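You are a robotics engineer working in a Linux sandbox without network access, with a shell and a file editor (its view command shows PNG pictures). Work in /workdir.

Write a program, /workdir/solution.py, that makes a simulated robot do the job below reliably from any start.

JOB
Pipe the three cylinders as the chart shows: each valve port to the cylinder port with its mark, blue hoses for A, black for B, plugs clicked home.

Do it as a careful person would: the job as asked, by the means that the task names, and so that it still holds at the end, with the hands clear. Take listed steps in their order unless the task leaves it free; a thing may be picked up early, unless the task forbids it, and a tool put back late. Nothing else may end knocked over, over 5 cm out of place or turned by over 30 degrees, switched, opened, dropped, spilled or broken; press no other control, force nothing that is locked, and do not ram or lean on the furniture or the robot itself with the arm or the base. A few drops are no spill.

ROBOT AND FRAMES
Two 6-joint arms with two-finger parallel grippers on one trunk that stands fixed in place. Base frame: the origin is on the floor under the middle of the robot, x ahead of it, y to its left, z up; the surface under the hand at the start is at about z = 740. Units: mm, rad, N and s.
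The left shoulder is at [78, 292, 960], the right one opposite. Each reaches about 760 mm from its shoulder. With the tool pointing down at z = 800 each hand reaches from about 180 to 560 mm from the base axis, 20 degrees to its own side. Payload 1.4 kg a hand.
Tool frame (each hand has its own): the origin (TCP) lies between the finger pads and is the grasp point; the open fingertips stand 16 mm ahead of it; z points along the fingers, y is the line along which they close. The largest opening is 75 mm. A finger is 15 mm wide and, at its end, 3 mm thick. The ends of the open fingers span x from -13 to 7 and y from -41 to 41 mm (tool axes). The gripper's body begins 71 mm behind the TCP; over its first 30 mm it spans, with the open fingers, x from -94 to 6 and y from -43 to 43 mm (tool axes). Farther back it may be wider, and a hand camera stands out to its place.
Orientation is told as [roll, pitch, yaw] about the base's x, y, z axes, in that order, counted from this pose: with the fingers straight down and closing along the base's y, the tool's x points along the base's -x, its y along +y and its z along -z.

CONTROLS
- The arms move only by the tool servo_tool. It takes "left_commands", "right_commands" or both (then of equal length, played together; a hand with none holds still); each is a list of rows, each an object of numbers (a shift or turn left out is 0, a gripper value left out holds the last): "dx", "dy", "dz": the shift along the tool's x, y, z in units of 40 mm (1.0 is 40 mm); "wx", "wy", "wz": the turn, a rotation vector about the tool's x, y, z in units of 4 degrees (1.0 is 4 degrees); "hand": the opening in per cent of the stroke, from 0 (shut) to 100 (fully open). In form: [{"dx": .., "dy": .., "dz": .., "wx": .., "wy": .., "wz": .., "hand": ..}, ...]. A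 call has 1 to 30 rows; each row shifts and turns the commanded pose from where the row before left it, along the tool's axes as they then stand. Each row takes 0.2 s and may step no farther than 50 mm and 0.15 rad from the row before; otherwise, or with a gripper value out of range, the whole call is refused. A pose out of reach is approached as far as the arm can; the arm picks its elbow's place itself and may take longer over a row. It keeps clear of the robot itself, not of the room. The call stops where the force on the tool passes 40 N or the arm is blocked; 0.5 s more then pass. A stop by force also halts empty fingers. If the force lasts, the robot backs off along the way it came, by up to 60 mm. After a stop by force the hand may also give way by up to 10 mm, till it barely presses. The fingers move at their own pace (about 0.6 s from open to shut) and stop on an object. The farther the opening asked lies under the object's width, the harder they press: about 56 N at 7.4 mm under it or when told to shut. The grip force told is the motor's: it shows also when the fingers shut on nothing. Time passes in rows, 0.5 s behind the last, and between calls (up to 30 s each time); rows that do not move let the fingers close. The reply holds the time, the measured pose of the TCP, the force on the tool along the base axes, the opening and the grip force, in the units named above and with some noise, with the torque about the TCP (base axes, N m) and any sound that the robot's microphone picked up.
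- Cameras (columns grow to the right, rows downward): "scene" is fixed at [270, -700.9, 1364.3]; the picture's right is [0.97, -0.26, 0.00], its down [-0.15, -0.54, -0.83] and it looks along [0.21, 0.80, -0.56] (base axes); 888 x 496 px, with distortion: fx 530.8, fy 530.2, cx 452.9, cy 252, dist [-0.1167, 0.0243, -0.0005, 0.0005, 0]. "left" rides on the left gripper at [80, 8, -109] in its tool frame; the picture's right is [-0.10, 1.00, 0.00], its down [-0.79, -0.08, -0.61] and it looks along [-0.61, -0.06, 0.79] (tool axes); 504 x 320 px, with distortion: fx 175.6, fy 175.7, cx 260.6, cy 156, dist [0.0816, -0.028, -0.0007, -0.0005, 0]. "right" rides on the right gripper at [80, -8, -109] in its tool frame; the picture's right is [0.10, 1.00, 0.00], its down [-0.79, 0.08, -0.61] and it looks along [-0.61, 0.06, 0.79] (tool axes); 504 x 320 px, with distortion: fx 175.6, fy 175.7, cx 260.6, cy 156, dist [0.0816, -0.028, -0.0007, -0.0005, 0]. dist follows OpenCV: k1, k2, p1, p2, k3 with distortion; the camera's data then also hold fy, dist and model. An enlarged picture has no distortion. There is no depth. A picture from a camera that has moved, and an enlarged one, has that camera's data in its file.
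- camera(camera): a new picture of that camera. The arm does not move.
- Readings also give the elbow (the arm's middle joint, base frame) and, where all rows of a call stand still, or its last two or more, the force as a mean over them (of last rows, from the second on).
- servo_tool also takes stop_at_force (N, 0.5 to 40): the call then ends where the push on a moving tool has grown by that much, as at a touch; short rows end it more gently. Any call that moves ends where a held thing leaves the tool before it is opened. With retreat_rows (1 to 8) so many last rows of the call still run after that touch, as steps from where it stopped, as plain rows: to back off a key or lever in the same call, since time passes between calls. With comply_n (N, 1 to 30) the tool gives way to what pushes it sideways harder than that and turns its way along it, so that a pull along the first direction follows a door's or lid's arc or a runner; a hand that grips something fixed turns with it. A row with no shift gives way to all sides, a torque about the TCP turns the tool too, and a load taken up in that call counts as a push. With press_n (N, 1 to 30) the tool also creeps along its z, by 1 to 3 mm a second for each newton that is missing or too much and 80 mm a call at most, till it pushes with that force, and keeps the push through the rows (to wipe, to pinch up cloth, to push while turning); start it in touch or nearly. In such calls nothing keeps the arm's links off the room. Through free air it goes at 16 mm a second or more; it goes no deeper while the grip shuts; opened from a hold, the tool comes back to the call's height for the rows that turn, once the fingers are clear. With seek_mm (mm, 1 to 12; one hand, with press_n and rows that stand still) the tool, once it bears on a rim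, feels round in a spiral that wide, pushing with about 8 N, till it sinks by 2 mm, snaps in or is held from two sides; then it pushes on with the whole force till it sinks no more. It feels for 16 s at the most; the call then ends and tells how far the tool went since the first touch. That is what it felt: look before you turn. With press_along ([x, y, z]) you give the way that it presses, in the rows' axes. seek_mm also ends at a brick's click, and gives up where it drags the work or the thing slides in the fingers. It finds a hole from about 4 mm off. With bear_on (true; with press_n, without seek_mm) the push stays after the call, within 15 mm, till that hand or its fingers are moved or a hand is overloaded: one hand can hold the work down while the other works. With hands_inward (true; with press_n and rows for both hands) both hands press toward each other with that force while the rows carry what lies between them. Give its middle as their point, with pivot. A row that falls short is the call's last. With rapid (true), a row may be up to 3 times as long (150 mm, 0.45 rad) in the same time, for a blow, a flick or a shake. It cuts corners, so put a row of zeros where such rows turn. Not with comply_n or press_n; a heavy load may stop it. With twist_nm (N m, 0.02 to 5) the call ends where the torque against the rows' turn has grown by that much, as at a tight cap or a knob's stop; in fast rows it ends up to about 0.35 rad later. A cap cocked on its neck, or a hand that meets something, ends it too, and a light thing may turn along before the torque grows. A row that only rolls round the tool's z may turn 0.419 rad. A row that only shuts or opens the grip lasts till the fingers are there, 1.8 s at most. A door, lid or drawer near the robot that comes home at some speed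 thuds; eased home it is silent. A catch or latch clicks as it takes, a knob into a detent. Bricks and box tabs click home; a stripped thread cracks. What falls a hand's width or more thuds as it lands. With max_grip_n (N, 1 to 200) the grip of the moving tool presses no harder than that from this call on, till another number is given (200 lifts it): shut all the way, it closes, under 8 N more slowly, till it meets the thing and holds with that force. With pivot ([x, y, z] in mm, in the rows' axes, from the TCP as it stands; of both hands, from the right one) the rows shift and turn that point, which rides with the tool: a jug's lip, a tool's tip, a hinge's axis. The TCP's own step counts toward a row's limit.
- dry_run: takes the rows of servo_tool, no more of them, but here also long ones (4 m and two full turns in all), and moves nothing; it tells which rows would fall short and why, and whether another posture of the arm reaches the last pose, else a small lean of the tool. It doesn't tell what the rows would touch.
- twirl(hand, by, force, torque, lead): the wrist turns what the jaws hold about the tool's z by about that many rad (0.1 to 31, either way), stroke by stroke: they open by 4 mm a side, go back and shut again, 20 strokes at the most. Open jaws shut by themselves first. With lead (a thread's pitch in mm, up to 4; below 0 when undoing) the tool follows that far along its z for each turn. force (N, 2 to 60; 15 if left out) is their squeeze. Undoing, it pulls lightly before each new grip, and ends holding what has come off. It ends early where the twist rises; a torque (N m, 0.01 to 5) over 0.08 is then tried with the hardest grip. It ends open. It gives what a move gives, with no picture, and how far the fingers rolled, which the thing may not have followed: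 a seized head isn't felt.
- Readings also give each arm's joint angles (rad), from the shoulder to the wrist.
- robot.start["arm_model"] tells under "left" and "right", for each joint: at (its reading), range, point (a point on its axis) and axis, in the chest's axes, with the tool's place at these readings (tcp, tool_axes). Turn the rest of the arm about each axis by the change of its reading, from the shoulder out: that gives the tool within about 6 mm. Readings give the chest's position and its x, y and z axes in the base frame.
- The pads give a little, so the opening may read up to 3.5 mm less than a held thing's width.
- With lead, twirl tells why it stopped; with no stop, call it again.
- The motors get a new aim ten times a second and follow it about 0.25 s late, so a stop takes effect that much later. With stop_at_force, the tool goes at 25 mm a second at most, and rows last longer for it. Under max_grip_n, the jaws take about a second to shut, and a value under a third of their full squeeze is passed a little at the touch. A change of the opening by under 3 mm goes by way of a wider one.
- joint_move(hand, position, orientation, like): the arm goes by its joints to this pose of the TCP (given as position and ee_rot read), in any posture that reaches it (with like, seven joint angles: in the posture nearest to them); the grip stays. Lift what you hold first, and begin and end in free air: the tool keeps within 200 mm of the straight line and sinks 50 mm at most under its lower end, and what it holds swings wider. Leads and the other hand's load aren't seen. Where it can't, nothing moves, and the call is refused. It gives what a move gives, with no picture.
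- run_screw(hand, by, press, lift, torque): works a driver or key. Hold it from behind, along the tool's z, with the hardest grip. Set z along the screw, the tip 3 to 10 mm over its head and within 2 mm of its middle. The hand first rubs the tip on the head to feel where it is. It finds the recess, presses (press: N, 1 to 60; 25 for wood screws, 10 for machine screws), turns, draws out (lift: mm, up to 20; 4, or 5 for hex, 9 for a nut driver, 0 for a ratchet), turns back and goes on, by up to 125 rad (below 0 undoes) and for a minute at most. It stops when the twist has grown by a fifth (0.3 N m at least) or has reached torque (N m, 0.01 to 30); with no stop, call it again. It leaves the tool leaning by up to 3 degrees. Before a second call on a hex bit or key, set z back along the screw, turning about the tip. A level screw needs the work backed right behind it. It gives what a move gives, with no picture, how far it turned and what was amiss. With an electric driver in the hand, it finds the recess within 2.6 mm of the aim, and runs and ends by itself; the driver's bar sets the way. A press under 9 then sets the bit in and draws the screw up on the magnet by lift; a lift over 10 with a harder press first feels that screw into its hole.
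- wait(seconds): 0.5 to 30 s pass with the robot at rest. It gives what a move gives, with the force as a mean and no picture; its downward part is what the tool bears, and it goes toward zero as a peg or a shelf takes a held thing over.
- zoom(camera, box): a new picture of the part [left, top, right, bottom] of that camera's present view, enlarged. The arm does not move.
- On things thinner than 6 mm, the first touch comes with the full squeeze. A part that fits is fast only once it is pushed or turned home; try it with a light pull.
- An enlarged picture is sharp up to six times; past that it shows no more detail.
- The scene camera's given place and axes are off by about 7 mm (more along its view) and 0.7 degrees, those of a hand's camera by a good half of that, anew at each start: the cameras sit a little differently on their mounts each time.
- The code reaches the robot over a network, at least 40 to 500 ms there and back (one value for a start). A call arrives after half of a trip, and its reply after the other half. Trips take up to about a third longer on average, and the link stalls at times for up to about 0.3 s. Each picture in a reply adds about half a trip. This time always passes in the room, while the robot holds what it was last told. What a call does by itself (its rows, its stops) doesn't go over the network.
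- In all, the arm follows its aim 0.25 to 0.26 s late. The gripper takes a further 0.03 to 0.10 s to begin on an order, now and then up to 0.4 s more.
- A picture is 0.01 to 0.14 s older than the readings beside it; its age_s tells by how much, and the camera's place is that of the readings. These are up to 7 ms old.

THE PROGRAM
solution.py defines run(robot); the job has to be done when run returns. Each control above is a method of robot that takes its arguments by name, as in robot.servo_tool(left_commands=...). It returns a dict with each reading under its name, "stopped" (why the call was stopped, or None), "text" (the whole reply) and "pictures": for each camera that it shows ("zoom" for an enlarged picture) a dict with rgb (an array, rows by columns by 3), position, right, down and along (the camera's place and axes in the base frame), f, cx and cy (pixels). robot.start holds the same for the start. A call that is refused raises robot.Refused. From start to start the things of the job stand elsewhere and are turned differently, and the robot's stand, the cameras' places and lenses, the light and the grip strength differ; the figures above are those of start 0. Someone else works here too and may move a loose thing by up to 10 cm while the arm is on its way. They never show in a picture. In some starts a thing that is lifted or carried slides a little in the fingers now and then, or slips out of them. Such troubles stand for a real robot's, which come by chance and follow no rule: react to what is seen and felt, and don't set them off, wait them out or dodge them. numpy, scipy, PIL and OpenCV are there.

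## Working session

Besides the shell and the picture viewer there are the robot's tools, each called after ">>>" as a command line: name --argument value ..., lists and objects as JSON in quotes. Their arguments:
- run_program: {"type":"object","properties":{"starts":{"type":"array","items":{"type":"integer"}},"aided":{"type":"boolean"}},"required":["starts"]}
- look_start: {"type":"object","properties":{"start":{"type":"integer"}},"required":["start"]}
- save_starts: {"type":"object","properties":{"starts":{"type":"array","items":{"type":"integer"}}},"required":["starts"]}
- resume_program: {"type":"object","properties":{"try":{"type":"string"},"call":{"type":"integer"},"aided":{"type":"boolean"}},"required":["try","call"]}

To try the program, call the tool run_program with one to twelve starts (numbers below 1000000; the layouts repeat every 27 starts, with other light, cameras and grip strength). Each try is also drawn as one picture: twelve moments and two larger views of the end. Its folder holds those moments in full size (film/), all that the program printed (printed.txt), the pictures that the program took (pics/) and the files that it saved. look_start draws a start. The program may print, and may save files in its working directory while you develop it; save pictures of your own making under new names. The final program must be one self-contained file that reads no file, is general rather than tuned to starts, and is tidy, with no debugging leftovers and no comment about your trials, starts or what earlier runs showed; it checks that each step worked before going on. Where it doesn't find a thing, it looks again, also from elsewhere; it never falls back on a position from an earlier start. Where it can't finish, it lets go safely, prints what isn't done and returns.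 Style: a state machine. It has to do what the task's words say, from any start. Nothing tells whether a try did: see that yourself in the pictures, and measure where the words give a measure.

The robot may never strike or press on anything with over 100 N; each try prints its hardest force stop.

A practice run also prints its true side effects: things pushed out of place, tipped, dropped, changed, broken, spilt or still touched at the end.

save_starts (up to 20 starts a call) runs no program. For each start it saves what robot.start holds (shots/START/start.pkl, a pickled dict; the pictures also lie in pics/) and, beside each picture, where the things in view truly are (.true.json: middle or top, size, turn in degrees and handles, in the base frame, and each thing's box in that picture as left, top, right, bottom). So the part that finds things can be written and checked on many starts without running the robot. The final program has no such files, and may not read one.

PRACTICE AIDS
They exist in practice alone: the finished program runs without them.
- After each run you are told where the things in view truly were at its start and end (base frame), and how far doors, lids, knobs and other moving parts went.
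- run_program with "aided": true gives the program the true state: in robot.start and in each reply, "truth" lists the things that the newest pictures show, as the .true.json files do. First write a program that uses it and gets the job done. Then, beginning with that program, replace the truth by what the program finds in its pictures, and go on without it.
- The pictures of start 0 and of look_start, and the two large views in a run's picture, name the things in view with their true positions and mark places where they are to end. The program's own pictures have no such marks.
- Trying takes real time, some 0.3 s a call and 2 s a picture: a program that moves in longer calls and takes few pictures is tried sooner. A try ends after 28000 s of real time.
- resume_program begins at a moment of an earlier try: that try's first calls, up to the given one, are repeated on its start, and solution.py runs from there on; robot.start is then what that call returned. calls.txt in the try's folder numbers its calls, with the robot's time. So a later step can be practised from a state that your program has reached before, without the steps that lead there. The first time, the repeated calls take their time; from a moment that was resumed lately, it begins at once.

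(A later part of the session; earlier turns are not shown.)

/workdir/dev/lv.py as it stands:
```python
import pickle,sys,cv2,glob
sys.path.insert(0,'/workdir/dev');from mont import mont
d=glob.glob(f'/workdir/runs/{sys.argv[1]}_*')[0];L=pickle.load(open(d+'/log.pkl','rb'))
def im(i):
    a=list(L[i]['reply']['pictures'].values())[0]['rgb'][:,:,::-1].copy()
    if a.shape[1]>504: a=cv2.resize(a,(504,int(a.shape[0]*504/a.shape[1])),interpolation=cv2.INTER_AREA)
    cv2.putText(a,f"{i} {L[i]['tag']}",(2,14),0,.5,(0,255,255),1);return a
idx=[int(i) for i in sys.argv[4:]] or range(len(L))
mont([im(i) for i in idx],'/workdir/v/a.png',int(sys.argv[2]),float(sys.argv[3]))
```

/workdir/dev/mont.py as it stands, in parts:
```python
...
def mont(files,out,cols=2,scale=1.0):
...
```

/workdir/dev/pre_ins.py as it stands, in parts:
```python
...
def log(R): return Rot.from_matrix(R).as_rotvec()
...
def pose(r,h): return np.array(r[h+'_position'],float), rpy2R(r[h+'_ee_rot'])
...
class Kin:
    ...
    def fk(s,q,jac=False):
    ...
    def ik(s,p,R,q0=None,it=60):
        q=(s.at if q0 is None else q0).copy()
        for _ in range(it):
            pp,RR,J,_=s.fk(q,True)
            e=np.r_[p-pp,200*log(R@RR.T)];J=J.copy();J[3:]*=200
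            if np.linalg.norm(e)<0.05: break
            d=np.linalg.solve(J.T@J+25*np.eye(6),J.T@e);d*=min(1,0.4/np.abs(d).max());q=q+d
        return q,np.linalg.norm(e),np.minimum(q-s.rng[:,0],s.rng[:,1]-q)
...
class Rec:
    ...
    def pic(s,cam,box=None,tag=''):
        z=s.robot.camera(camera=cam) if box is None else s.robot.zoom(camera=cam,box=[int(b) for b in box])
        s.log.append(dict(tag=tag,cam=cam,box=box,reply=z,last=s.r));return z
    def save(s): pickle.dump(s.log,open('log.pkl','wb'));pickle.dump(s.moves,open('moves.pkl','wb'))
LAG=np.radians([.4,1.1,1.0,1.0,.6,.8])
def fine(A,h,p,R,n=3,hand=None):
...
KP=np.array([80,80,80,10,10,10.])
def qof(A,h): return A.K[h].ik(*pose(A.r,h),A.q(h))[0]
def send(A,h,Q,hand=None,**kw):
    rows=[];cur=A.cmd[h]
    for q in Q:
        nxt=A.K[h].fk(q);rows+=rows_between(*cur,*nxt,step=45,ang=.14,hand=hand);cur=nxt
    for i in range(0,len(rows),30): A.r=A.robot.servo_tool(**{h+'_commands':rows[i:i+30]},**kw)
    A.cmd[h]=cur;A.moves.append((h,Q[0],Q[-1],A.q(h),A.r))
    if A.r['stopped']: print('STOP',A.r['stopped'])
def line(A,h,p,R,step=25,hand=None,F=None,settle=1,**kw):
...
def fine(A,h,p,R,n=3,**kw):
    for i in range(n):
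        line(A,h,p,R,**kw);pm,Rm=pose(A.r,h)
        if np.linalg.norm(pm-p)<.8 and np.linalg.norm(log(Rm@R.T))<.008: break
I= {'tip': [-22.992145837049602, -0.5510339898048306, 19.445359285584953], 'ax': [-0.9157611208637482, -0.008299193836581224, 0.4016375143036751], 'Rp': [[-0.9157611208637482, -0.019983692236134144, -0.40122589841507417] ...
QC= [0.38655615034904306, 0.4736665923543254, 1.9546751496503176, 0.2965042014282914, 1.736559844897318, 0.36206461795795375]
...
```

>>> resume_program --try "runs/010_start0" --call 33

```text
start 0: the program ran to its end; ended at 56 s after 15 calls; force stops 0; side effects: pp blue hose3 b is still touched; picture: runs/011_start0/film.png
truly, at the start (base frame, mm): blue air hose middle [307.0, 34.0, 743.0]; blue hose plug middle [314.0, 262.0, 748.0], turned -2.0 degrees; blue hose plug middle [299.0, -195.0, 748.0], turned 178.0 degrees; black air hose middle [342.0, 159.0, 743.0]; black hose plug middle [354.0, 387.0, 748.0], turned 0.0 degrees; black hose plug middle [287.0, -59.0, 748.0], turned 155.0 degrees; blue air hose middle [361.0, 1.0, 743.0]; blue hose plug middle [374.0, 230.0, 748.0], turned -4.0 degrees; blue hose plug middle [345.0, -227.0, 748.0], turned 176.0 degrees; black air hose middle [420.0, 103.0, 743.0]; black hose plug middle [434.0, 331.0, 748.0], turned -4.0 degrees; black hose plug middle [406.0, -125.0, 748.0], turned 176.0 degrees; blue air hose middle [430.0, -23.0, 743.0]; blue hose plug middle [443.0, 205.0, 748.0], turned -3.0 degrees; blue hose plug middle [417.0, -251.0, 748.0], turned 177.0 degrees; black air hose middle [470.0, 67.0, 743.0]
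truly, at the end (base frame, mm): blue air hose middle [307.0, 34.0, 743.0]; blue hose plug middle [314.0, 262.0, 748.0], turned -2.0 degrees; blue hose plug middle [299.0, -195.0, 748.0], turned 178.0 degrees; black air hose middle [342.0, 159.0, 743.0]; black hose plug middle [354.0, 387.0, 748.0], turned 0.0 degrees; black hose plug middle [287.0, -59.0, 748.0], turned 155.0 degrees; blue air hose middle [361.0, 1.0, 743.0]; blue hose plug middle [374.0, 230.0, 748.0], turned -4.0 degrees; blue hose plug middle [345.0, -227.0, 748.0], turned 176.0 degrees; black air hose middle [420.0, 103.0, 743.0]; black hose plug middle [434.0, 331.0, 748.0], turned -4.0 degrees; black hose plug middle [406.0, -125.0, 748.0], turned 177.0 degrees; blue air hose middle [412.0, -8.0, 769.0]; blue hose plug middle [443.0, 205.0, 748.0], turned -1.0 degrees; blue hose plug middle [488.0, -151.0, 799.0], turned -88.0 degrees; black air hose middle [470.0, 67.0, 743.0]
time: 41.4
left_position: [274.8, 191.7, 1027.7]
left_ee_rot: [-0.003, -0.007, -0.005]
left_force: [0.1, 0.3, 0.1]
left_moment: [-0.01, -0.01, -0.03]
left_finger_gap: 75.0
left_finger_force: 0.3
left_joint angles: [0.396, 0.04, 0.0, 1.593, 1.501, 1.571, 0.391]
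left_elbow: [90.7, 287.2, 1225.4]
right_position: [482.0, -149.7, 799.6]
right_ee_rot: [-0.033, -0.402, -0.017]
right_force: [-5.9, -2.0, 0.9]
right_moment: [-0.03, -0.05, -0.05]
right_finger_gap: 16.1
right_finger_force: 56.0
right_joint angles: [0.374, 0.67, 0.0, 1.674, 0.436, 1.752, 0.367]
right_elbow: [230.5, -232.0, 1165.6]
right joints allow a turn about the tool's z of: [1.745, -2.443]
chest position: [-0.0, 0.0, 960.0]
chest axes: [[1.0, 0.0, 0.0], [0.0, 1.0, 0.0], [0.0, 0.0, 1.0]]
P8 44.1 tip [11.49 -1.72 -1.07] rot [-0.82  4.37  0.8 ] [-12.5, -2.0, 4.0] [0.04, -0.25, -0.12] 16.1 None
    [] ['stopped', 'text', 'time', 'pictures']
P14 47.3 tip [12.85 -2.06 -1.64] rot [-1.49 10.38  1.54] [-17.7, -3.0, 8.1] [0.01, -0.38, -0.12] 16.1 None
    [] ['stopped', 'text', 'time', 'pictures']
P20 50.5 tip [14.26 -2.56 -3.73] rot [-2.1  17.94  1.88] [-24.5, -1.6, 9.0] [-0.06, -0.46, -0.19] 16.1 None
    [] ['stopped', 'text', 'time', 'pictures']
P26 53.7 tip [11.32 -3.36 -4.8 ] rot [-2.7  28.61  1.49] [-25.1, -0.4, 11.5] [0.04, -0.71, -0.3] 16.2 None
    [] ['stopped', 'text', 'time', 'pictures']
P30 55.1 tip [10.32 -3.65 -4.9 ] rot [-2.89 29.18  1.53] [-21.8, 1.1, 12.6] [0.07, -0.73, -0.31] 16.1 None
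    [] ['stopped', 'text', 'time', 'pictures']
time: 55.1
left_position: [274.8, 191.7, 1027.7]
left_ee_rot: [-0.004, -0.005, -0.005]
left_force: [-0.3, -1.3, 0.1]
left_moment: [0.01, 0.01, 0.03]
left_finger_gap: 75.0
left_finger_force: 0.1
left_joint angles: [0.396, 0.04, 0.0, 1.593, 1.501, 1.571, 0.391]
left_elbow: [90.7, 287.2, 1225.4]
right_position: [494.6, -152.2, 807.7]
right_ee_rot: [-0.081, 0.096, 0.012]
right_force: [-21.8, 1.1, 12.6]
right_moment: [0.07, -0.73, -0.31]
right_finger_gap: 16.1
right_finger_force: 55.8
right_joint angles: [0.316, 1.349, 0.0, 0.368, 1.541, 1.618, 0.304]
right_elbow: [322.1, -211.3, 1017.4]
right hand out of reach, approached as far as the arm can: row 1 (row 1: the arm can't take that pose from this posture; short by 0.0 mm and 0.0 rad)
right joints allow a turn about the tool's z of: [0.175, 0.0]
chest position: [-0.3, 0.1, 960.0]
chest axes: [[1.0, 0.0, 0.0007], [0.0, 1.0, 0.0], [-0.0007, 0.0, 1.0]]
```

```bash
cd /workdir; python3 dev/lv.py 011 4 0.8
```

```text
(no output)
```

View /workdir/v/a.png

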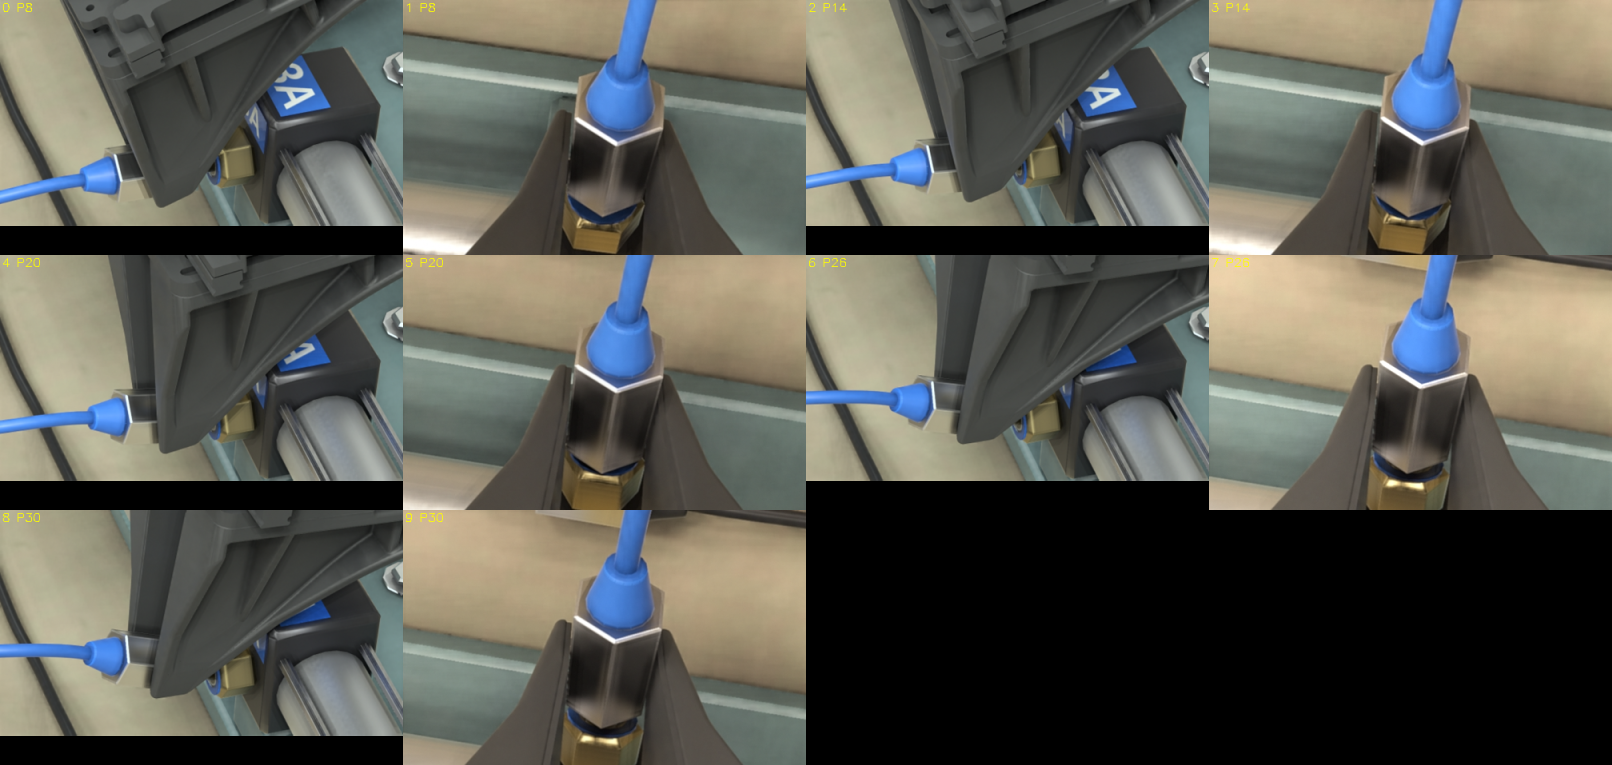

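```bash
cd /workdir; cat dev/pre_ins.py > solution.py; cat >> solution.py <<'EOF'
def run(robot):
    A=Rec(robot);h='right';I_={k:np.array(v) for k,v in I.items()};K=A.K[h]
    R=I_['Rr']@I_['Rp'].T;ax=I_['Rr'][:,0];p0=I_['m']-R@I_['tip']
    def rep(tag):
        pm,Rm=pose(A.r,h);t=A.r['text']
        z=A.pic(h,[220,110,300,170],tag);tr=[(x.get('middle'),{k:v for k,v in x.items() if k not in('middle','name','size')}) for x in z['truth'] if 'plug' in x['name'] and x['middle'][2]>770]
        print(tag,A.r['time'],'tip',(pm+Rm@I_['tip']-I_['m'])@I_['Rr'],'rot',np.degrees(log(Rm@R.T)),A.r[h+'_force'],A.r[h+'_finger_gap'],tr,t[t.index('chest axes'):].split('\n',1)[1:],[k for k in A.r if not k.startswith(('left','right','chest','stopped','text','time','pictures','truth'))])
    rep('start')
    # command left by the earlier call
    A.cmd[h]=K.fk(pickle.load(open('/workdir/runs/010_start0/moves.pkl','rb'))[3][2])
    q=K.ik(p0+14*ax,R,A.q(h))[0];J=K.fk(q,True)[2];s=np.sign(np.linalg.solve(J,np.r_[ax,0,0,0]))*[1,1,1,1,0,0]
    for F in(0,3,6,9,12,14,16,18,20,22,10,0,-3,-6,-9,-12):
        send(A,h,[q+LAG*s*np.sign(F)+J[:3].T@ax*F/1000/KP]*2);rep('F%d'%F)
        if A.r['stopped']: break
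    A.save()
EOF
python3 - <<'EOF'
import pickle
M=pickle.load(open('/workdir/runs/010_start0/moves.pkl','rb'))
for m in M[:8]: print(m[4]['time'],m[4]['right_position'])
EOF
cat runs/010_start0/calls.txt | sed -n 27,36p
```

```text
36.0 [466.4, -148.1, 799.2]
38.2 [472.2, -148.7, 799.5]
39.9 [477.7, -149.1, 799.5]
41.5 [482.4, -149.7, 799.5]
43.2 [484.4, -150.1, 799.4]
44.5 [485.3, -150.4, 799.9]
45.6 [489.3, -150.3, 799.9]
46.6 [491.3, -150.5, 800.1]
27 34.5 s servo_tool
28 36.0 s servo_tool
29 36.1 s zoom
30 36.4 s zoom
31 38.2 s servo_tool
32 39.9 s servo_tool
33 41.5 s servo_tool
34 43.2 s servo_tool
35 43.4 s zoom
36 44.5 s servo_tool
```

>>> resume_program --try "runs/010_start0" --call 33 --aided true

```text
start 0: the program crashed; ended at 42 s after 1 calls; force stops 0; side effects: pp blue hose3 b is still touched; picture: runs/012_start0/film.png
truly, at the start (base frame, mm): blue air hose middle [307.0, 34.0, 743.0]; blue hose plug middle [314.0, 262.0, 748.0], turned -2.0 degrees; blue hose plug middle [299.0, -195.0, 748.0], turned 178.0 degrees; black air hose middle [342.0, 159.0, 743.0]; black hose plug middle [354.0, 387.0, 748.0], turned 0.0 degrees; black hose plug middle [287.0, -59.0, 748.0], turned 155.0 degrees; blue air hose middle [361.0, 1.0, 743.0]; blue hose plug middle [374.0, 230.0, 748.0], turned -4.0 degrees; blue hose plug middle [345.0, -227.0, 748.0], turned 176.0 degrees; black air hose middle [420.0, 103.0, 743.0]; black hose plug middle [434.0, 331.0, 748.0], turned -4.0 degrees; black hose plug middle [406.0, -125.0, 748.0], turned 176.0 degrees; blue air hose middle [430.0, -23.0, 743.0]; blue hose plug middle [443.0, 205.0, 748.0], turned -3.0 degrees; blue hose plug middle [417.0, -251.0, 748.0], turned 177.0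 degrees; black air hose middle [470.0, 67.0, 743.0]
truly, at the end (base frame, mm): blue air hose middle [307.0, 34.0, 743.0]; blue hose plug middle [314.0, 262.0, 748.0], turned -2.0 degrees; blue hose plug middle [299.0, -195.0, 748.0], turned 178.0 degrees; black air hose middle [342.0, 159.0, 743.0]; black hose plug middle [354.0, 387.0, 748.0], turned 0.0 degrees; black hose plug middle [287.0, -59.0, 748.0], turned 155.0 degrees; blue air hose middle [361.0, 1.0, 743.0]; blue hose plug middle [374.0, 230.0, 748.0], turned -4.0 degrees; blue hose plug middle [345.0, -227.0, 748.0], turned 176.0 degrees; black air hose middle [420.0, 103.0, 743.0]; black hose plug middle [434.0, 331.0, 748.0], turned -4.0 degrees; black hose plug middle [406.0, -125.0, 748.0], turned 177.0 degrees; blue air hose middle [408.0, -8.0, 754.0]; blue hose plug middle [443.0, 205.0, 748.0], turned -1.0 degrees; blue hose plug middle [484.0, -150.0, 790.0], turned -90.0 degrees; black air hose middle [470.0, 67.0, 743.0]
Traceback (most recent call last):
  File "solution.py", line 117, in run
    rep('start')
    ~~~^^^^^^^^^
  File "solution.py", line 115, in rep
    z=A.pic(h,[220,110,300,170],tag);tr=[(x.get('middle'),{k:v for k,v in x.items() if k not in('middle','name','size')}) for x in z['truth'] if 'plug' in x['name'] and x['middle'][2]>770]
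                                                                                                                                                                         ~^^^^^^^^^^
KeyError: 'middle'
```

```bash
cd /workdir; head -c 900 shots/0/pics/*scene*.true.json; python3 - <<'EOF'
s=open('/workdir/solution.py').read()
a=s.index("tr=[(x.get");b=s.index("\n",a)
s=s[:a]+"tr=[x for x in z['truth'] if 'plug' in str(x) and any(isinstance(v,(list,tuple)) and len(v)==3 and v[2]>770 for v in x.values())]"+s[b:]
open('/workdir/solution.py','w').write(s)
EOF
```

```text
{"time_s": 0.0, "things": [{"name": "blue air hose", "centre": [307.0, 34.0, 743.0], "corners": [[300.0, -171.0, 748.0], [300.0, -171.0, 748.0], [314.0, 239.0, 748.0], [314.0, 239.0, 748.0]], "top_z": 748.0, "box": [349, 250, 373, 401]}, {"name": "blue hose plug", "centre": [314.0, 262.0, 748.0], "size": [17.0, 15.0, 49.0], "yaw": -2.0, "tilt": 90, "foot_top_z": [740.0, 755.0], "box": [345, 238, 353, 252]}, {"name": "blue hose plug", "centre": [299.0, -195.0, 748.0], "size": [17.0, 15.0, 49.0], "yaw": 178.0, "tilt": 90, "foot_top_z": [740.0, 755.0], "box": [367, 401, 380, 431]}, {"name": "black air hose", "centre": [342.0, 159.0, 743.0], "corners": [[297.0, -38.0, 748.0], [297.0, -38.0, 748.0], [354.0, 363.0, 748.0], [354.0, 363.0, 748.0]], "top_z": 748.0, "box": [358, 218, 377, 341]}, {"name": "black hose plug", "centre": [354.0, 387.0, 748.0], "size": [17.0, 15.0, 49.0], "yaw": 0.0, "t
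```

>>> resume_program --try "runs/010_start0" --call 33 --aided true

```text
start 0: the program ran to its end; ended at 54 s after 19 calls; force stops 0; side effects: pp blue hose3 b is still touched; picture: runs/013_start0/film.png
truly, at the start (base frame, mm): blue air hose middle [307.0, 34.0, 743.0]; blue hose plug middle [314.0, 262.0, 748.0], turned -2.0 degrees; blue hose plug middle [299.0, -195.0, 748.0], turned 178.0 degrees; black air hose middle [342.0, 159.0, 743.0]; black hose plug middle [354.0, 387.0, 748.0], turned 0.0 degrees; black hose plug middle [287.0, -59.0, 748.0], turned 155.0 degrees; blue air hose middle [361.0, 1.0, 743.0]; blue hose plug middle [374.0, 230.0, 748.0], turned -4.0 degrees; blue hose plug middle [345.0, -227.0, 748.0], turned 176.0 degrees; black air hose middle [420.0, 103.0, 743.0]; black hose plug middle [434.0, 331.0, 748.0], turned -4.0 degrees; black hose plug middle [406.0, -125.0, 748.0], turned 176.0 degrees; blue air hose middle [430.0, -23.0, 743.0]; blue hose plug middle [443.0, 205.0, 748.0], turned -3.0 degrees; blue hose plug middle [417.0, -251.0, 748.0], turned 177.0 degrees; black air hose middle [470.0, 67.0, 743.0]
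truly, at the end (base frame, mm): blue air hose middle [307.0, 34.0, 743.0]; blue hose plug middle [314.0, 262.0, 748.0], turned -2.0 degrees; blue hose plug middle [299.0, -195.0, 748.0], turned 178.0 degrees; black air hose middle [342.0, 159.0, 743.0]; black hose plug middle [354.0, 387.0, 748.0], turned 0.0 degrees; black hose plug middle [287.0, -59.0, 748.0], turned 155.0 degrees; blue air hose middle [361.0, 1.0, 743.0]; blue hose plug middle [374.0, 230.0, 748.0], turned -4.0 degrees; blue hose plug middle [345.0, -227.0, 748.0], turned 176.0 degrees; black air hose middle [420.0, 103.0, 743.0]; black hose plug middle [434.0, 331.0, 748.0], turned -4.0 degrees; black hose plug middle [406.0, -125.0, 748.0], turned 177.0 degrees; blue air hose middle [413.0, -9.0, 753.0]; blue hose plug middle [443.0, 205.0, 748.0], turned -1.0 degrees; blue hose plug middle [496.0, -150.0, 790.0], turned -90.0 degrees; black air hose middle [470.0, 67.0, 743.0]
6.1 [{'name': 'blue hose plug', 'centre': [484.0, -150.0, 790.0], 'size': [17.0, 15.0, 49.0], 'yaw': -90.0, 'tilt': 90, 'foot_top_z': [782.0, 798.0]}] [] ['arm_model']
F0 42.8 tip [ 5.56 -1.19 -0.29] rot [-0.28  0.76  0.16] [-8.1, -2.5, -0.9] 16.1 [{'name': 'blue hose plug', 'centre': [484.0, -150.0, 790.0], 'size': [17.0, 15.0, 49.0], 'yaw': -90.0, 'tilt': 90, 'foot_top_z': [782.0, 798.0]}] [] []
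F3 44.1 tip [ 9.04 -1.89 -0.23] rot [-0.37  1.04 -0.11] [-12.8, -2.4, 0.7] 16.1 [{'name': 'blue hose plug', 'centre': [486.0, -150.0, 790.0], 'size': [17.0, 15.0, 49.0], 'yaw': -90.0, 'tilt': 89, 'foot_top_z': [782.0, 798.0]}] [] []
F6 45.4 tip [12.54 -1.73  0.21] rot [-0.23  0.35 -0.33] [-12.8, -2.5, 0.0] 16.1 [{'name': 'blue hose plug', 'centre': [489.0, -150.0, 790.0], 'size': [17.0, 15.0, 49.0], 'yaw': -90.0, 'tilt': 90, 'foot_top_z': [782.0, 798.0]}] [] []
F9 46.7 tip [14.28 -1.97  0.79] rot [-0.13  0.18 -0.4 ] [-15.4, -0.6, 0.0] 16.1 [{'name': 'blue hose plug', 'centre': [490.0, -150.0, 790.0], 'size': [17.0, 15.0, 49.0], 'yaw': -90.0, 'tilt': 90, 'foot_top_z': [782.0, 798.0]}] [] []
F12 48.0 tip [15.91 -1.79  1.04] rot [-0.03 -0.11 -0.41] [-16.1, -1.1, -1.9] 16.1 [{'name': 'blue hose plug', 'centre': [491.0, -150.0, 790.0], 'size': [17.0, 15.0, 49.0], 'yaw': -90.0, 'tilt': 90, 'foot_top_z': [782.0, 798.0]}] [] []
F14 49.3 tip [16.87 -2.41  1.25] rot [-0.04 -0.34 -0.52] [-21.0, -2.3, -0.3] 16.1 [{'name': 'blue hose plug', 'centre': [491.0, -150.0, 790.0], 'size': [17.0, 15.0, 49.0], 'yaw': -90.0, 'tilt': 90, 'foot_top_z': [782.0, 798.0]}] [] []
F16 50.6 tip [18.71 -2.03  1.85] rot [ 0.16 -0.75 -0.6 ] [-17.8, -1.1, -2.0] 16.1 [{'name': 'blue hose plug', 'centre': [496.0, -150.0, 790.0], 'size': [17.0, 15.0, 49.0], 'yaw': -90.0, 'tilt': 91, 'foot_top_z': [782.0, 798.0]}] [] []
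F18 51.9 tip [22.48 -1.89  2.04] rot [ 0.29 -1.32 -0.88] [-22.5, -2.6, -0.9] 16.1 [{'name': 'blue hose plug', 'centre': [496.0, -150.0, 790.0], 'size': [17.0, 15.0, 49.0], 'yaw': -90.0, 'tilt': 91, 'foot_top_z': [782.0, 798.0]}] [] []
STOP stopped in row 2 (right hand): the arm was blocked; the commanded pose is now the measured one
F20 53.7 tip [18.99 -1.34  0.54] rot [ 0.31 -0.75 -0.48] [-1.4, -0.2, 0.2] 16.1 [{'name': 'blue hose plug', 'centre': [496.0, -150.0, 790.0], 'size': [17.0, 15.0, 49.0], 'yaw': -90.0, 'tilt': 91, 'foot_top_z': [782.0, 798.0]}] ['stops so far: 1\nstopped in row 2 (right hand): the arm was blocked; the commanded pose is now the measured one'] ['stops so far']
```

```bash
cd /workdir; python3 - <<'EOF'
import pickle
L=pickle.load(open('runs/013_start0/log.pkl','rb'))
for l in L[6:9]:
    print(l['tag'],[k for k in l['reply']],repr(l['reply']['text'][:600]));print(repr(l['last']['text']))
EOF
grep -il "click\|sound" runs/013_start0/* ; python3 dev/lv.py 013 4 0.8 0 2 6 7 8 9
```

```text
F14 ['stopped', 'text', '5.34 times; it has an f, cx and cy of its own', 'truth', 'pictures'] '5.34 times; it has an f, cx and cy of its own'
"time: 49.3\nleft_position: [274.8, 191.7, 1027.7]\nleft_ee_rot: [-0.004, -0.005, -0.005]\nleft_force: [0.3, 0.0, 0.6]\nleft_moment: [-0.03, -0.02, 0.01]\nleft_finger_gap: 75.0\nleft_finger_force: 0.0\nleft_joint angles: [0.396, 0.04, 0.0, 1.593, 1.501, 1.571, 0.391]\nleft_elbow: [90.7, 287.2, 1225.4]\nright_position: [493.4, -151.1, 800.8]\nright_ee_rot: [-0.028, -0.419, -0.033]\nright_force: [-21.0, -2.3, -0.3]\nright_moment: [-0.04, 0.27, 0.0]\nright_finger_gap: 16.1\nright_finger_force: 56.5\nright_joint angles: [0.363, 0.689, 0.0, 1.639, 0.435, 1.754, 0.368]\nright_elbow: [235.8, -232.7, 1165.0]\nright joints allow a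 turn about the tool's z of: [1.571, -2.443]\nchest position: [-0.2, 0.0, 960.0]\nchest axes: [[1.0, 0.0, 0.0002], [0.0, 1.0, 0.0], [-0.0002, 0.0, 1.0]]"
F16 ['stopped', 'text', '5.34 times; it has an f, cx and cy of its own', 'truth', 'pictures'] '5.34 times; it has an f, cx and cy of its own'
"time: 50.6\nleft_position: [274.8, 191.7, 1027.7]\nleft_ee_rot: [-0.004, -0.005, -0.005]\nleft_force: [-0.1, -0.8, 0.0]\nleft_moment: [0.01, 0.0, 0.02]\nleft_finger_gap: 75.0\nleft_finger_force: 0.1\nleft_joint angles: [0.396, 0.04, 0.0, 1.593, 1.501, 1.571, 0.391]\nleft_elbow: [90.7, 287.2, 1225.4]\nright_position: [495.2, -150.8, 801.2]\nright_ee_rot: [-0.024, -0.426, -0.036]\nright_force: [-17.8, -1.1, -2.0]\nright_moment: [-0.01, 0.38, 0.02]\nright_finger_gap: 16.1\nright_finger_force: 56.0\nright_joint angles: [0.363, 0.689, 0.0, 1.637, 0.428, 1.756, 0.368]\nright_elbow: [235.8, -232.7, 1165.0]\nright joints allow a turn about the tool's z of: [1.571, -2.443]\nchest position: [-0.2, 0.0, 960.0]\nchest axes: [[1.0, 0.0, 0.0002], [0.0, 1.0, 0.0], [-0.0002, 0.0, 1.0]]"
F18 ['stopped', 'text', '5.34 times; it has an f, cx and cy of its own', 'truth', 'pictures'] '5.34 times; it has an f, cx and cy of its own'
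"time: 51.9\nleft_position: [274.8, 191.7, 1027.7]\nleft_ee_rot: [-0.004, -0.005, -0.005]\nleft_force: [0.7, -0.6, 0.0]\nleft_moment: [-0.01, 0.0, -0.03]\nleft_finger_gap: 75.0\nleft_finger_force: 0.0\nleft_joint angles: [0.396, 0.04, 0.0, 1.593, 1.501, 1.571, 0.391]\nleft_elbow: [90.7, 287.2, 1225.4]\nright_position: [498.9, -150.7, 801.1]\nright_ee_rot: [-0.021, -0.436, -0.042]\nright_force: [-22.5, -2.6, -0.9]\nright_moment: [0.08, 0.09, 0.0]\nright_finger_gap: 16.1\nright_finger_force: 56.2\nright_joint angles: [0.36, 0.693, 0.0, 1.637, 0.414, 1.756, 0.368]\nright_elbow: [233.0, -233.6, 1164.0]\nright joints allow a turn about the tool's z of: [1.571, -2.443]\nchest position: [-0.3, 0.0, 960.0]\nchest axes: [[1.0, 0.0, 0.0003], [0.0, 1.0, 0.0], [-0.0003, 0.0, 1.0]]"
runs/013_start0/solution.pygrep: runs/013_start0/film: Is a directory
grep: runs/013_start0/pics: Is a directory
```

View /workdir/v/a.png

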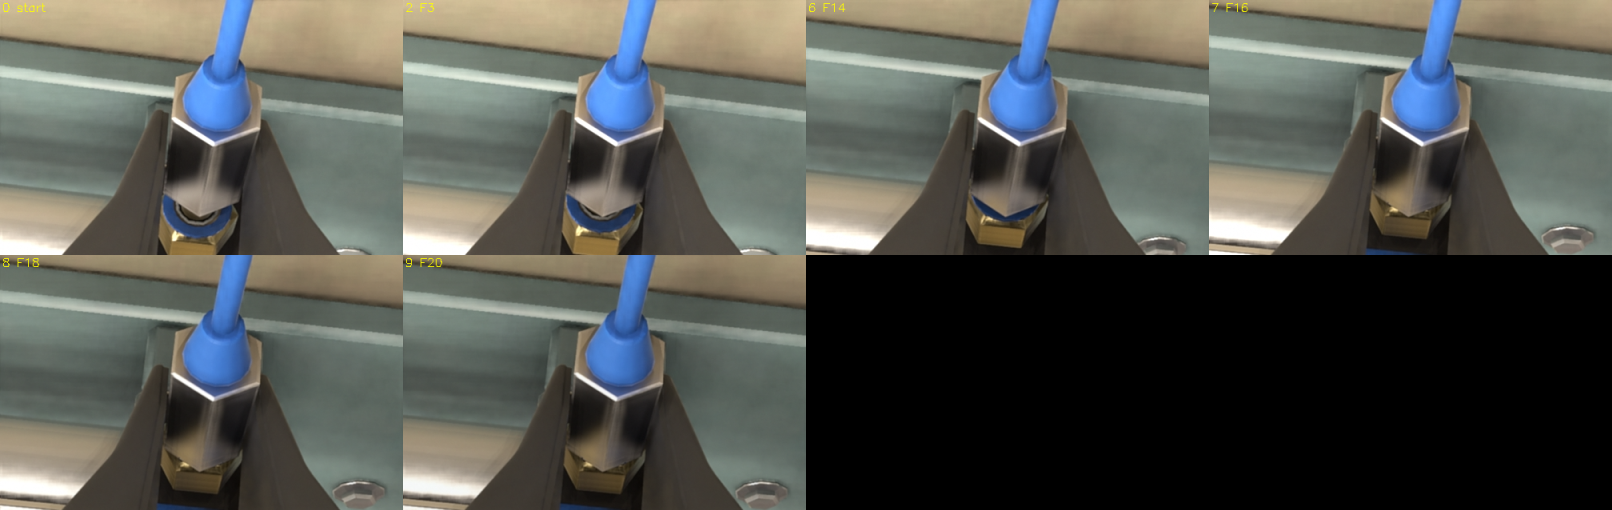

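```bash
cd /workdir; cat dev/pre_ins.py | sed "s/;print('  line'.*$//" > solution.py; cat >> solution.py <<'EOF'
def run(robot):
    A=Rec(robot);h='right';I_={k:np.array(v) for k,v in I.items()};K=A.K[h];A.cmd[h]=A.K[h].fk(np.array(QC))
    R=I_['Rr']@I_['Rp'].T;Rr=I_['Rr'];ax=Rr[:,0];p0=I_['m']-R@I_['tip']
    def tip(): pm,Rm=pose(A.r,h);return (pm+Rm@I_['tip']-I_['m'])@Rr
    def tru():
        z=robot.zoom(camera=h,box=[220,110,300,170]);return [(x['centre'],x['yaw'],x['tilt']) for x in z['truth'] if 'plug' in x['name'] and x['centre'][2]>770]
    print(robot.dry_run(right_commands=[dict(dx=0.1)])['text'])
    for o in([0,2],[0,3.5],[0,-2],[0,-3.5],[2,0],[3.5,0],[-2,0],[-3.5,0]):
        p=p0+Rr@np.r_[0,o]
        fine(A,h,p-8*ax,R,n=2);line(A,h,p-1*ax,R,step=4);a=tip()
        line(A,h,p+4*ax,R,step=3);b=tip();line(A,h,p+12*ax,R,step=3);c=tip();line(A,h,p+12*ax,R,step=3,F=4*ax,settle=2);d=tip()
        print(o,a,b,c,d,tru(),flush=True)
        pm,Rm=pose(A.r,h);line(A,h,pm-22*ax,Rm,step=6)
    fine(A,h,p0-8*ax,R,n=3);line(A,h,p0,R,step=4);line(A,h,p0+10*ax,R,step=3);print('in',tip())
    q=K.ik(p0+16*ax,R,A.q(h))[0];J=K.fk(q,True)[2];s=np.sign(np.linalg.solve(J,np.r_[ax,0,0,0]))*[1,1,1,1,0,0]
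    send(A,h,[q+LAG*s+J[:3].T@ax*F/1000/KP for F in np.arange(2,31,2.)]);print(tip(),tru())
    A.cmd[h]=pose(A.r,h);q=qof(A,h)
    for F in(-3,-6,-9,-12,-15,-18):
        send(A,h,[q-LAG*s+J[:3].T@ax*F/1000/KP]*2);print(F,tip(),A.r[h+'_force'],tru())
        if A.r['stopped'] or tip()[0]<0: break
EOF
```

```text
(no output)
```

>>> resume_program --try "runs/009_start0" --call 27 --aided true

```text
start 0: the program ran to its end; ended at 147 s after 83 calls; force stops 0; side effects: pp blue hose3 b is still touched; picture: runs/014_start0/film.png
truly, at the start (base frame, mm): blue air hose middle [307.0, 34.0, 743.0]; blue hose plug middle [314.0, 262.0, 748.0], turned -2.0 degrees; blue hose plug middle [299.0, -195.0, 748.0], turned 178.0 degrees; black air hose middle [342.0, 159.0, 743.0]; black hose plug middle [354.0, 387.0, 748.0], turned 0.0 degrees; black hose plug middle [287.0, -59.0, 748.0], turned 155.0 degrees; blue air hose middle [361.0, 1.0, 743.0]; blue hose plug middle [374.0, 230.0, 748.0], turned -4.0 degrees; blue hose plug middle [345.0, -227.0, 748.0], turned 176.0 degrees; black air hose middle [420.0, 103.0, 743.0]; black hose plug middle [434.0, 331.0, 748.0], turned -4.0 degrees; black hose plug middle [406.0, -125.0, 748.0], turned 176.0 degrees; blue air hose middle [430.0, -23.0, 743.0]; blue hose plug middle [443.0, 205.0, 748.0], turned -3.0 degrees; blue hose plug middle [417.0, -251.0, 748.0], turned 177.0 degrees; black air hose middle [470.0, 67.0, 743.0]
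truly, at the end (base frame, mm): blue air hose middle [307.0, 34.0, 743.0]; blue hose plug middle [314.0, 262.0, 748.0], turned -2.0 degrees; blue hose plug middle [299.0, -195.0, 748.0], turned 178.0 degrees; black air hose middle [342.0, 159.0, 743.0]; black hose plug middle [354.0, 387.0, 748.0], turned 0.0 degrees; black hose plug middle [287.0, -59.0, 748.0], turned 155.0 degrees; blue air hose middle [360.0, 2.0, 743.0]; blue hose plug middle [374.0, 230.0, 748.0], turned -4.0 degrees; blue hose plug middle [345.0, -227.0, 748.0], turned 176.0 degrees; black air hose middle [419.0, 103.0, 743.0]; black hose plug middle [434.0, 331.0, 748.0], turned -4.0 degrees; black hose plug middle [406.0, -125.0, 748.0], turned 177.0 degrees; blue air hose middle [371.0, -5.0, 759.0]; blue hose plug middle [443.0, 205.0, 748.0], turned -7.0 degrees; blue hose plug middle [380.0, -167.0, 772.0], turned -87.0 degrees; black air hose middle [470.0, 67.0, 743.0]
every row is in reach
[0, 2] [-2.43 -0.37  1.3 ] [3.37 0.28 1.73] [ 5.96 -1.54 -0.66] [ 8.23 -1.4   0.69] [([485.0, -150.0, 791.0], -90.0, 89)]
[0, 3.5] [-1.95  0.37  3.57] [ 3.51 -0.21  3.44] [ 5.26 -1.14  0.09] [ 7.15 -1.71  1.1 ] [([484.0, -150.0, 791.0], -89.0, 89)]
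[0, -2] [-3.42 -0.3  -1.9 ] [ 2.35 -1.62 -1.63] [ 5.47 -1.35 -1.41] [ 9.71 -1.43 -0.25] [([486.0, -150.0, 790.0], -89.0, 90)]
[0, -3.5] [-2.53 -0.04 -3.17] [ 3.17  0.1  -3.71] [ 3.76 -2.3  -6.04] [ 5.5 -2.1 -5.2] [([482.0, -150.0, 785.0], -89.0, 89)]
[2, 0] [-3.01  1.42 -0.71] [ 2.38  1.81 -0.57] [ 3.64  0.22 -2.38] [ 5.21 -0.05 -1.41] [([482.0, -148.0, 789.0], -89.0, 89)]
[3.5, 0] [-2.33  3.05 -0.18] [2.71 2.15 0.77] [ 3.36  1.86 -2.92] [ 5.34  1.52 -1.72] [([482.0, -147.0, 788.0], -89.0, 89)]
[-2, 0] [-2.45 -3.74 -0.29] [ 1.5  -2.86  0.27] [ 6.26 -1.82 -0.74] [ 9.44 -1.82  0.04] [([486.0, -150.0, 790.0], -89.0, 90)]
[-3.5, 0] [-2.8  -4.93  0.21] [ 2.84 -5.34  0.07] [ 3.61 -5.59 -3.12] [ 5.36 -5.66 -2.55] [([482.0, -154.0, 788.0], -89.0, 89)]
in [ 5.75 -1.41 -0.64]
STOP stopped in row 15 (right hand): the arm was blocked; the commanded pose is now the measured one
[19.89 -1.55  1.35] [([496.0, -150.0, 790.0], -90.0, 91)]
-3 [16.22  1.34 -0.27] [6.4, 2.5, -0.4] [([496.0, -150.0, 790.0], -90.0, 91)]
-6 [14.37  1.66 -0.82] [9.9, 2.7, 0.1] [([496.0, -150.0, 790.0], -90.0, 91)]
-9 [12.72  1.71 -1.39] [10.2, 1.4, -0.4] [([496.0, -150.0, 790.0], -90.0, 91)]
-12 [11.89  1.72 -1.68] [12.9, 1.2, 0.1] [([495.0, -150.0, 790.0], -90.0, 91)]
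-15 [ 2.44  1.08 -2.43] [10.3, 0.4, 5.5] [([437.0, -156.0, 777.0], -88.0, 80)]
-18 [-101.42  -21.37  -27.85] [0.7, -0.7, 2.0] [([380.0, -167.0, 772.0], -87.0, 67)]
```

```bash
cd /workdir; df -h /workdir | tail -1; du -sh runs/010_start0; ls runs/010_start0/pics | head -8; cat dev/mont.py; python3 - <<'EOF'
import sys;sys.path.insert(0,'dev')
import cv2,glob
from mont import mont
ims=[cv2.imread(glob.glob(f'shots/{i}/pics/*right*.png')[0]) for i in range(0,27,3)]
ims=[cv2.rotate(a,cv2.ROTATE_180) for a in ims]
mont(ims,'v/a.png',3,1.0)
EOF
ls runs/013_start0/film | head -3
```

```text
/dev/vda        252G  1.7G   80G   3% /
16M	runs/010_start0
036_zoom.json
036_zoom.png
037_zoom.json
037_zoom.png
043_zoom.json
043_zoom.png
053_zoom.json
053_zoom.png
import sys,cv2,numpy as np
def mont(files,out,cols=2,scale=1.0):
    ims=[cv2.imread(f) if isinstance(f,str) else f for f in files]
    ims=[cv2.resize(i,None,fx=scale,fy=scale,interpolation=cv2.INTER_CUBIC if scale>1 else cv2.INTER_AREA) if scale!=1 else i for i in ims]
    H=max(i.shape[0] for i in ims);W=max(i.shape[1] for i in ims)
    rows=(len(ims)+cols-1)//cols
    M=np.zeros((rows*H,cols*W,3),np.uint8)
    for k,i in enumerate(ims):
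        M[(k//cols)*H:(k//cols)*H+i.shape[0],(k%cols)*W:(k%cols)*W+i.shape[1]]=i
        if isinstance(files[k],str): cv2.putText(M,files[k].split('/')[-1][:-4],((k%cols)*W+2,(k//cols)*H+12),0,0.4,(0,255,255),1)
    cv2.imwrite(out,M)
if __name__=='__main__':
    mont(sys.argv[4:],sys.argv[1],int(sys.argv[2]),float(sys.argv[3]))
00_40s.png
01_40s.png
02_45s.png
```

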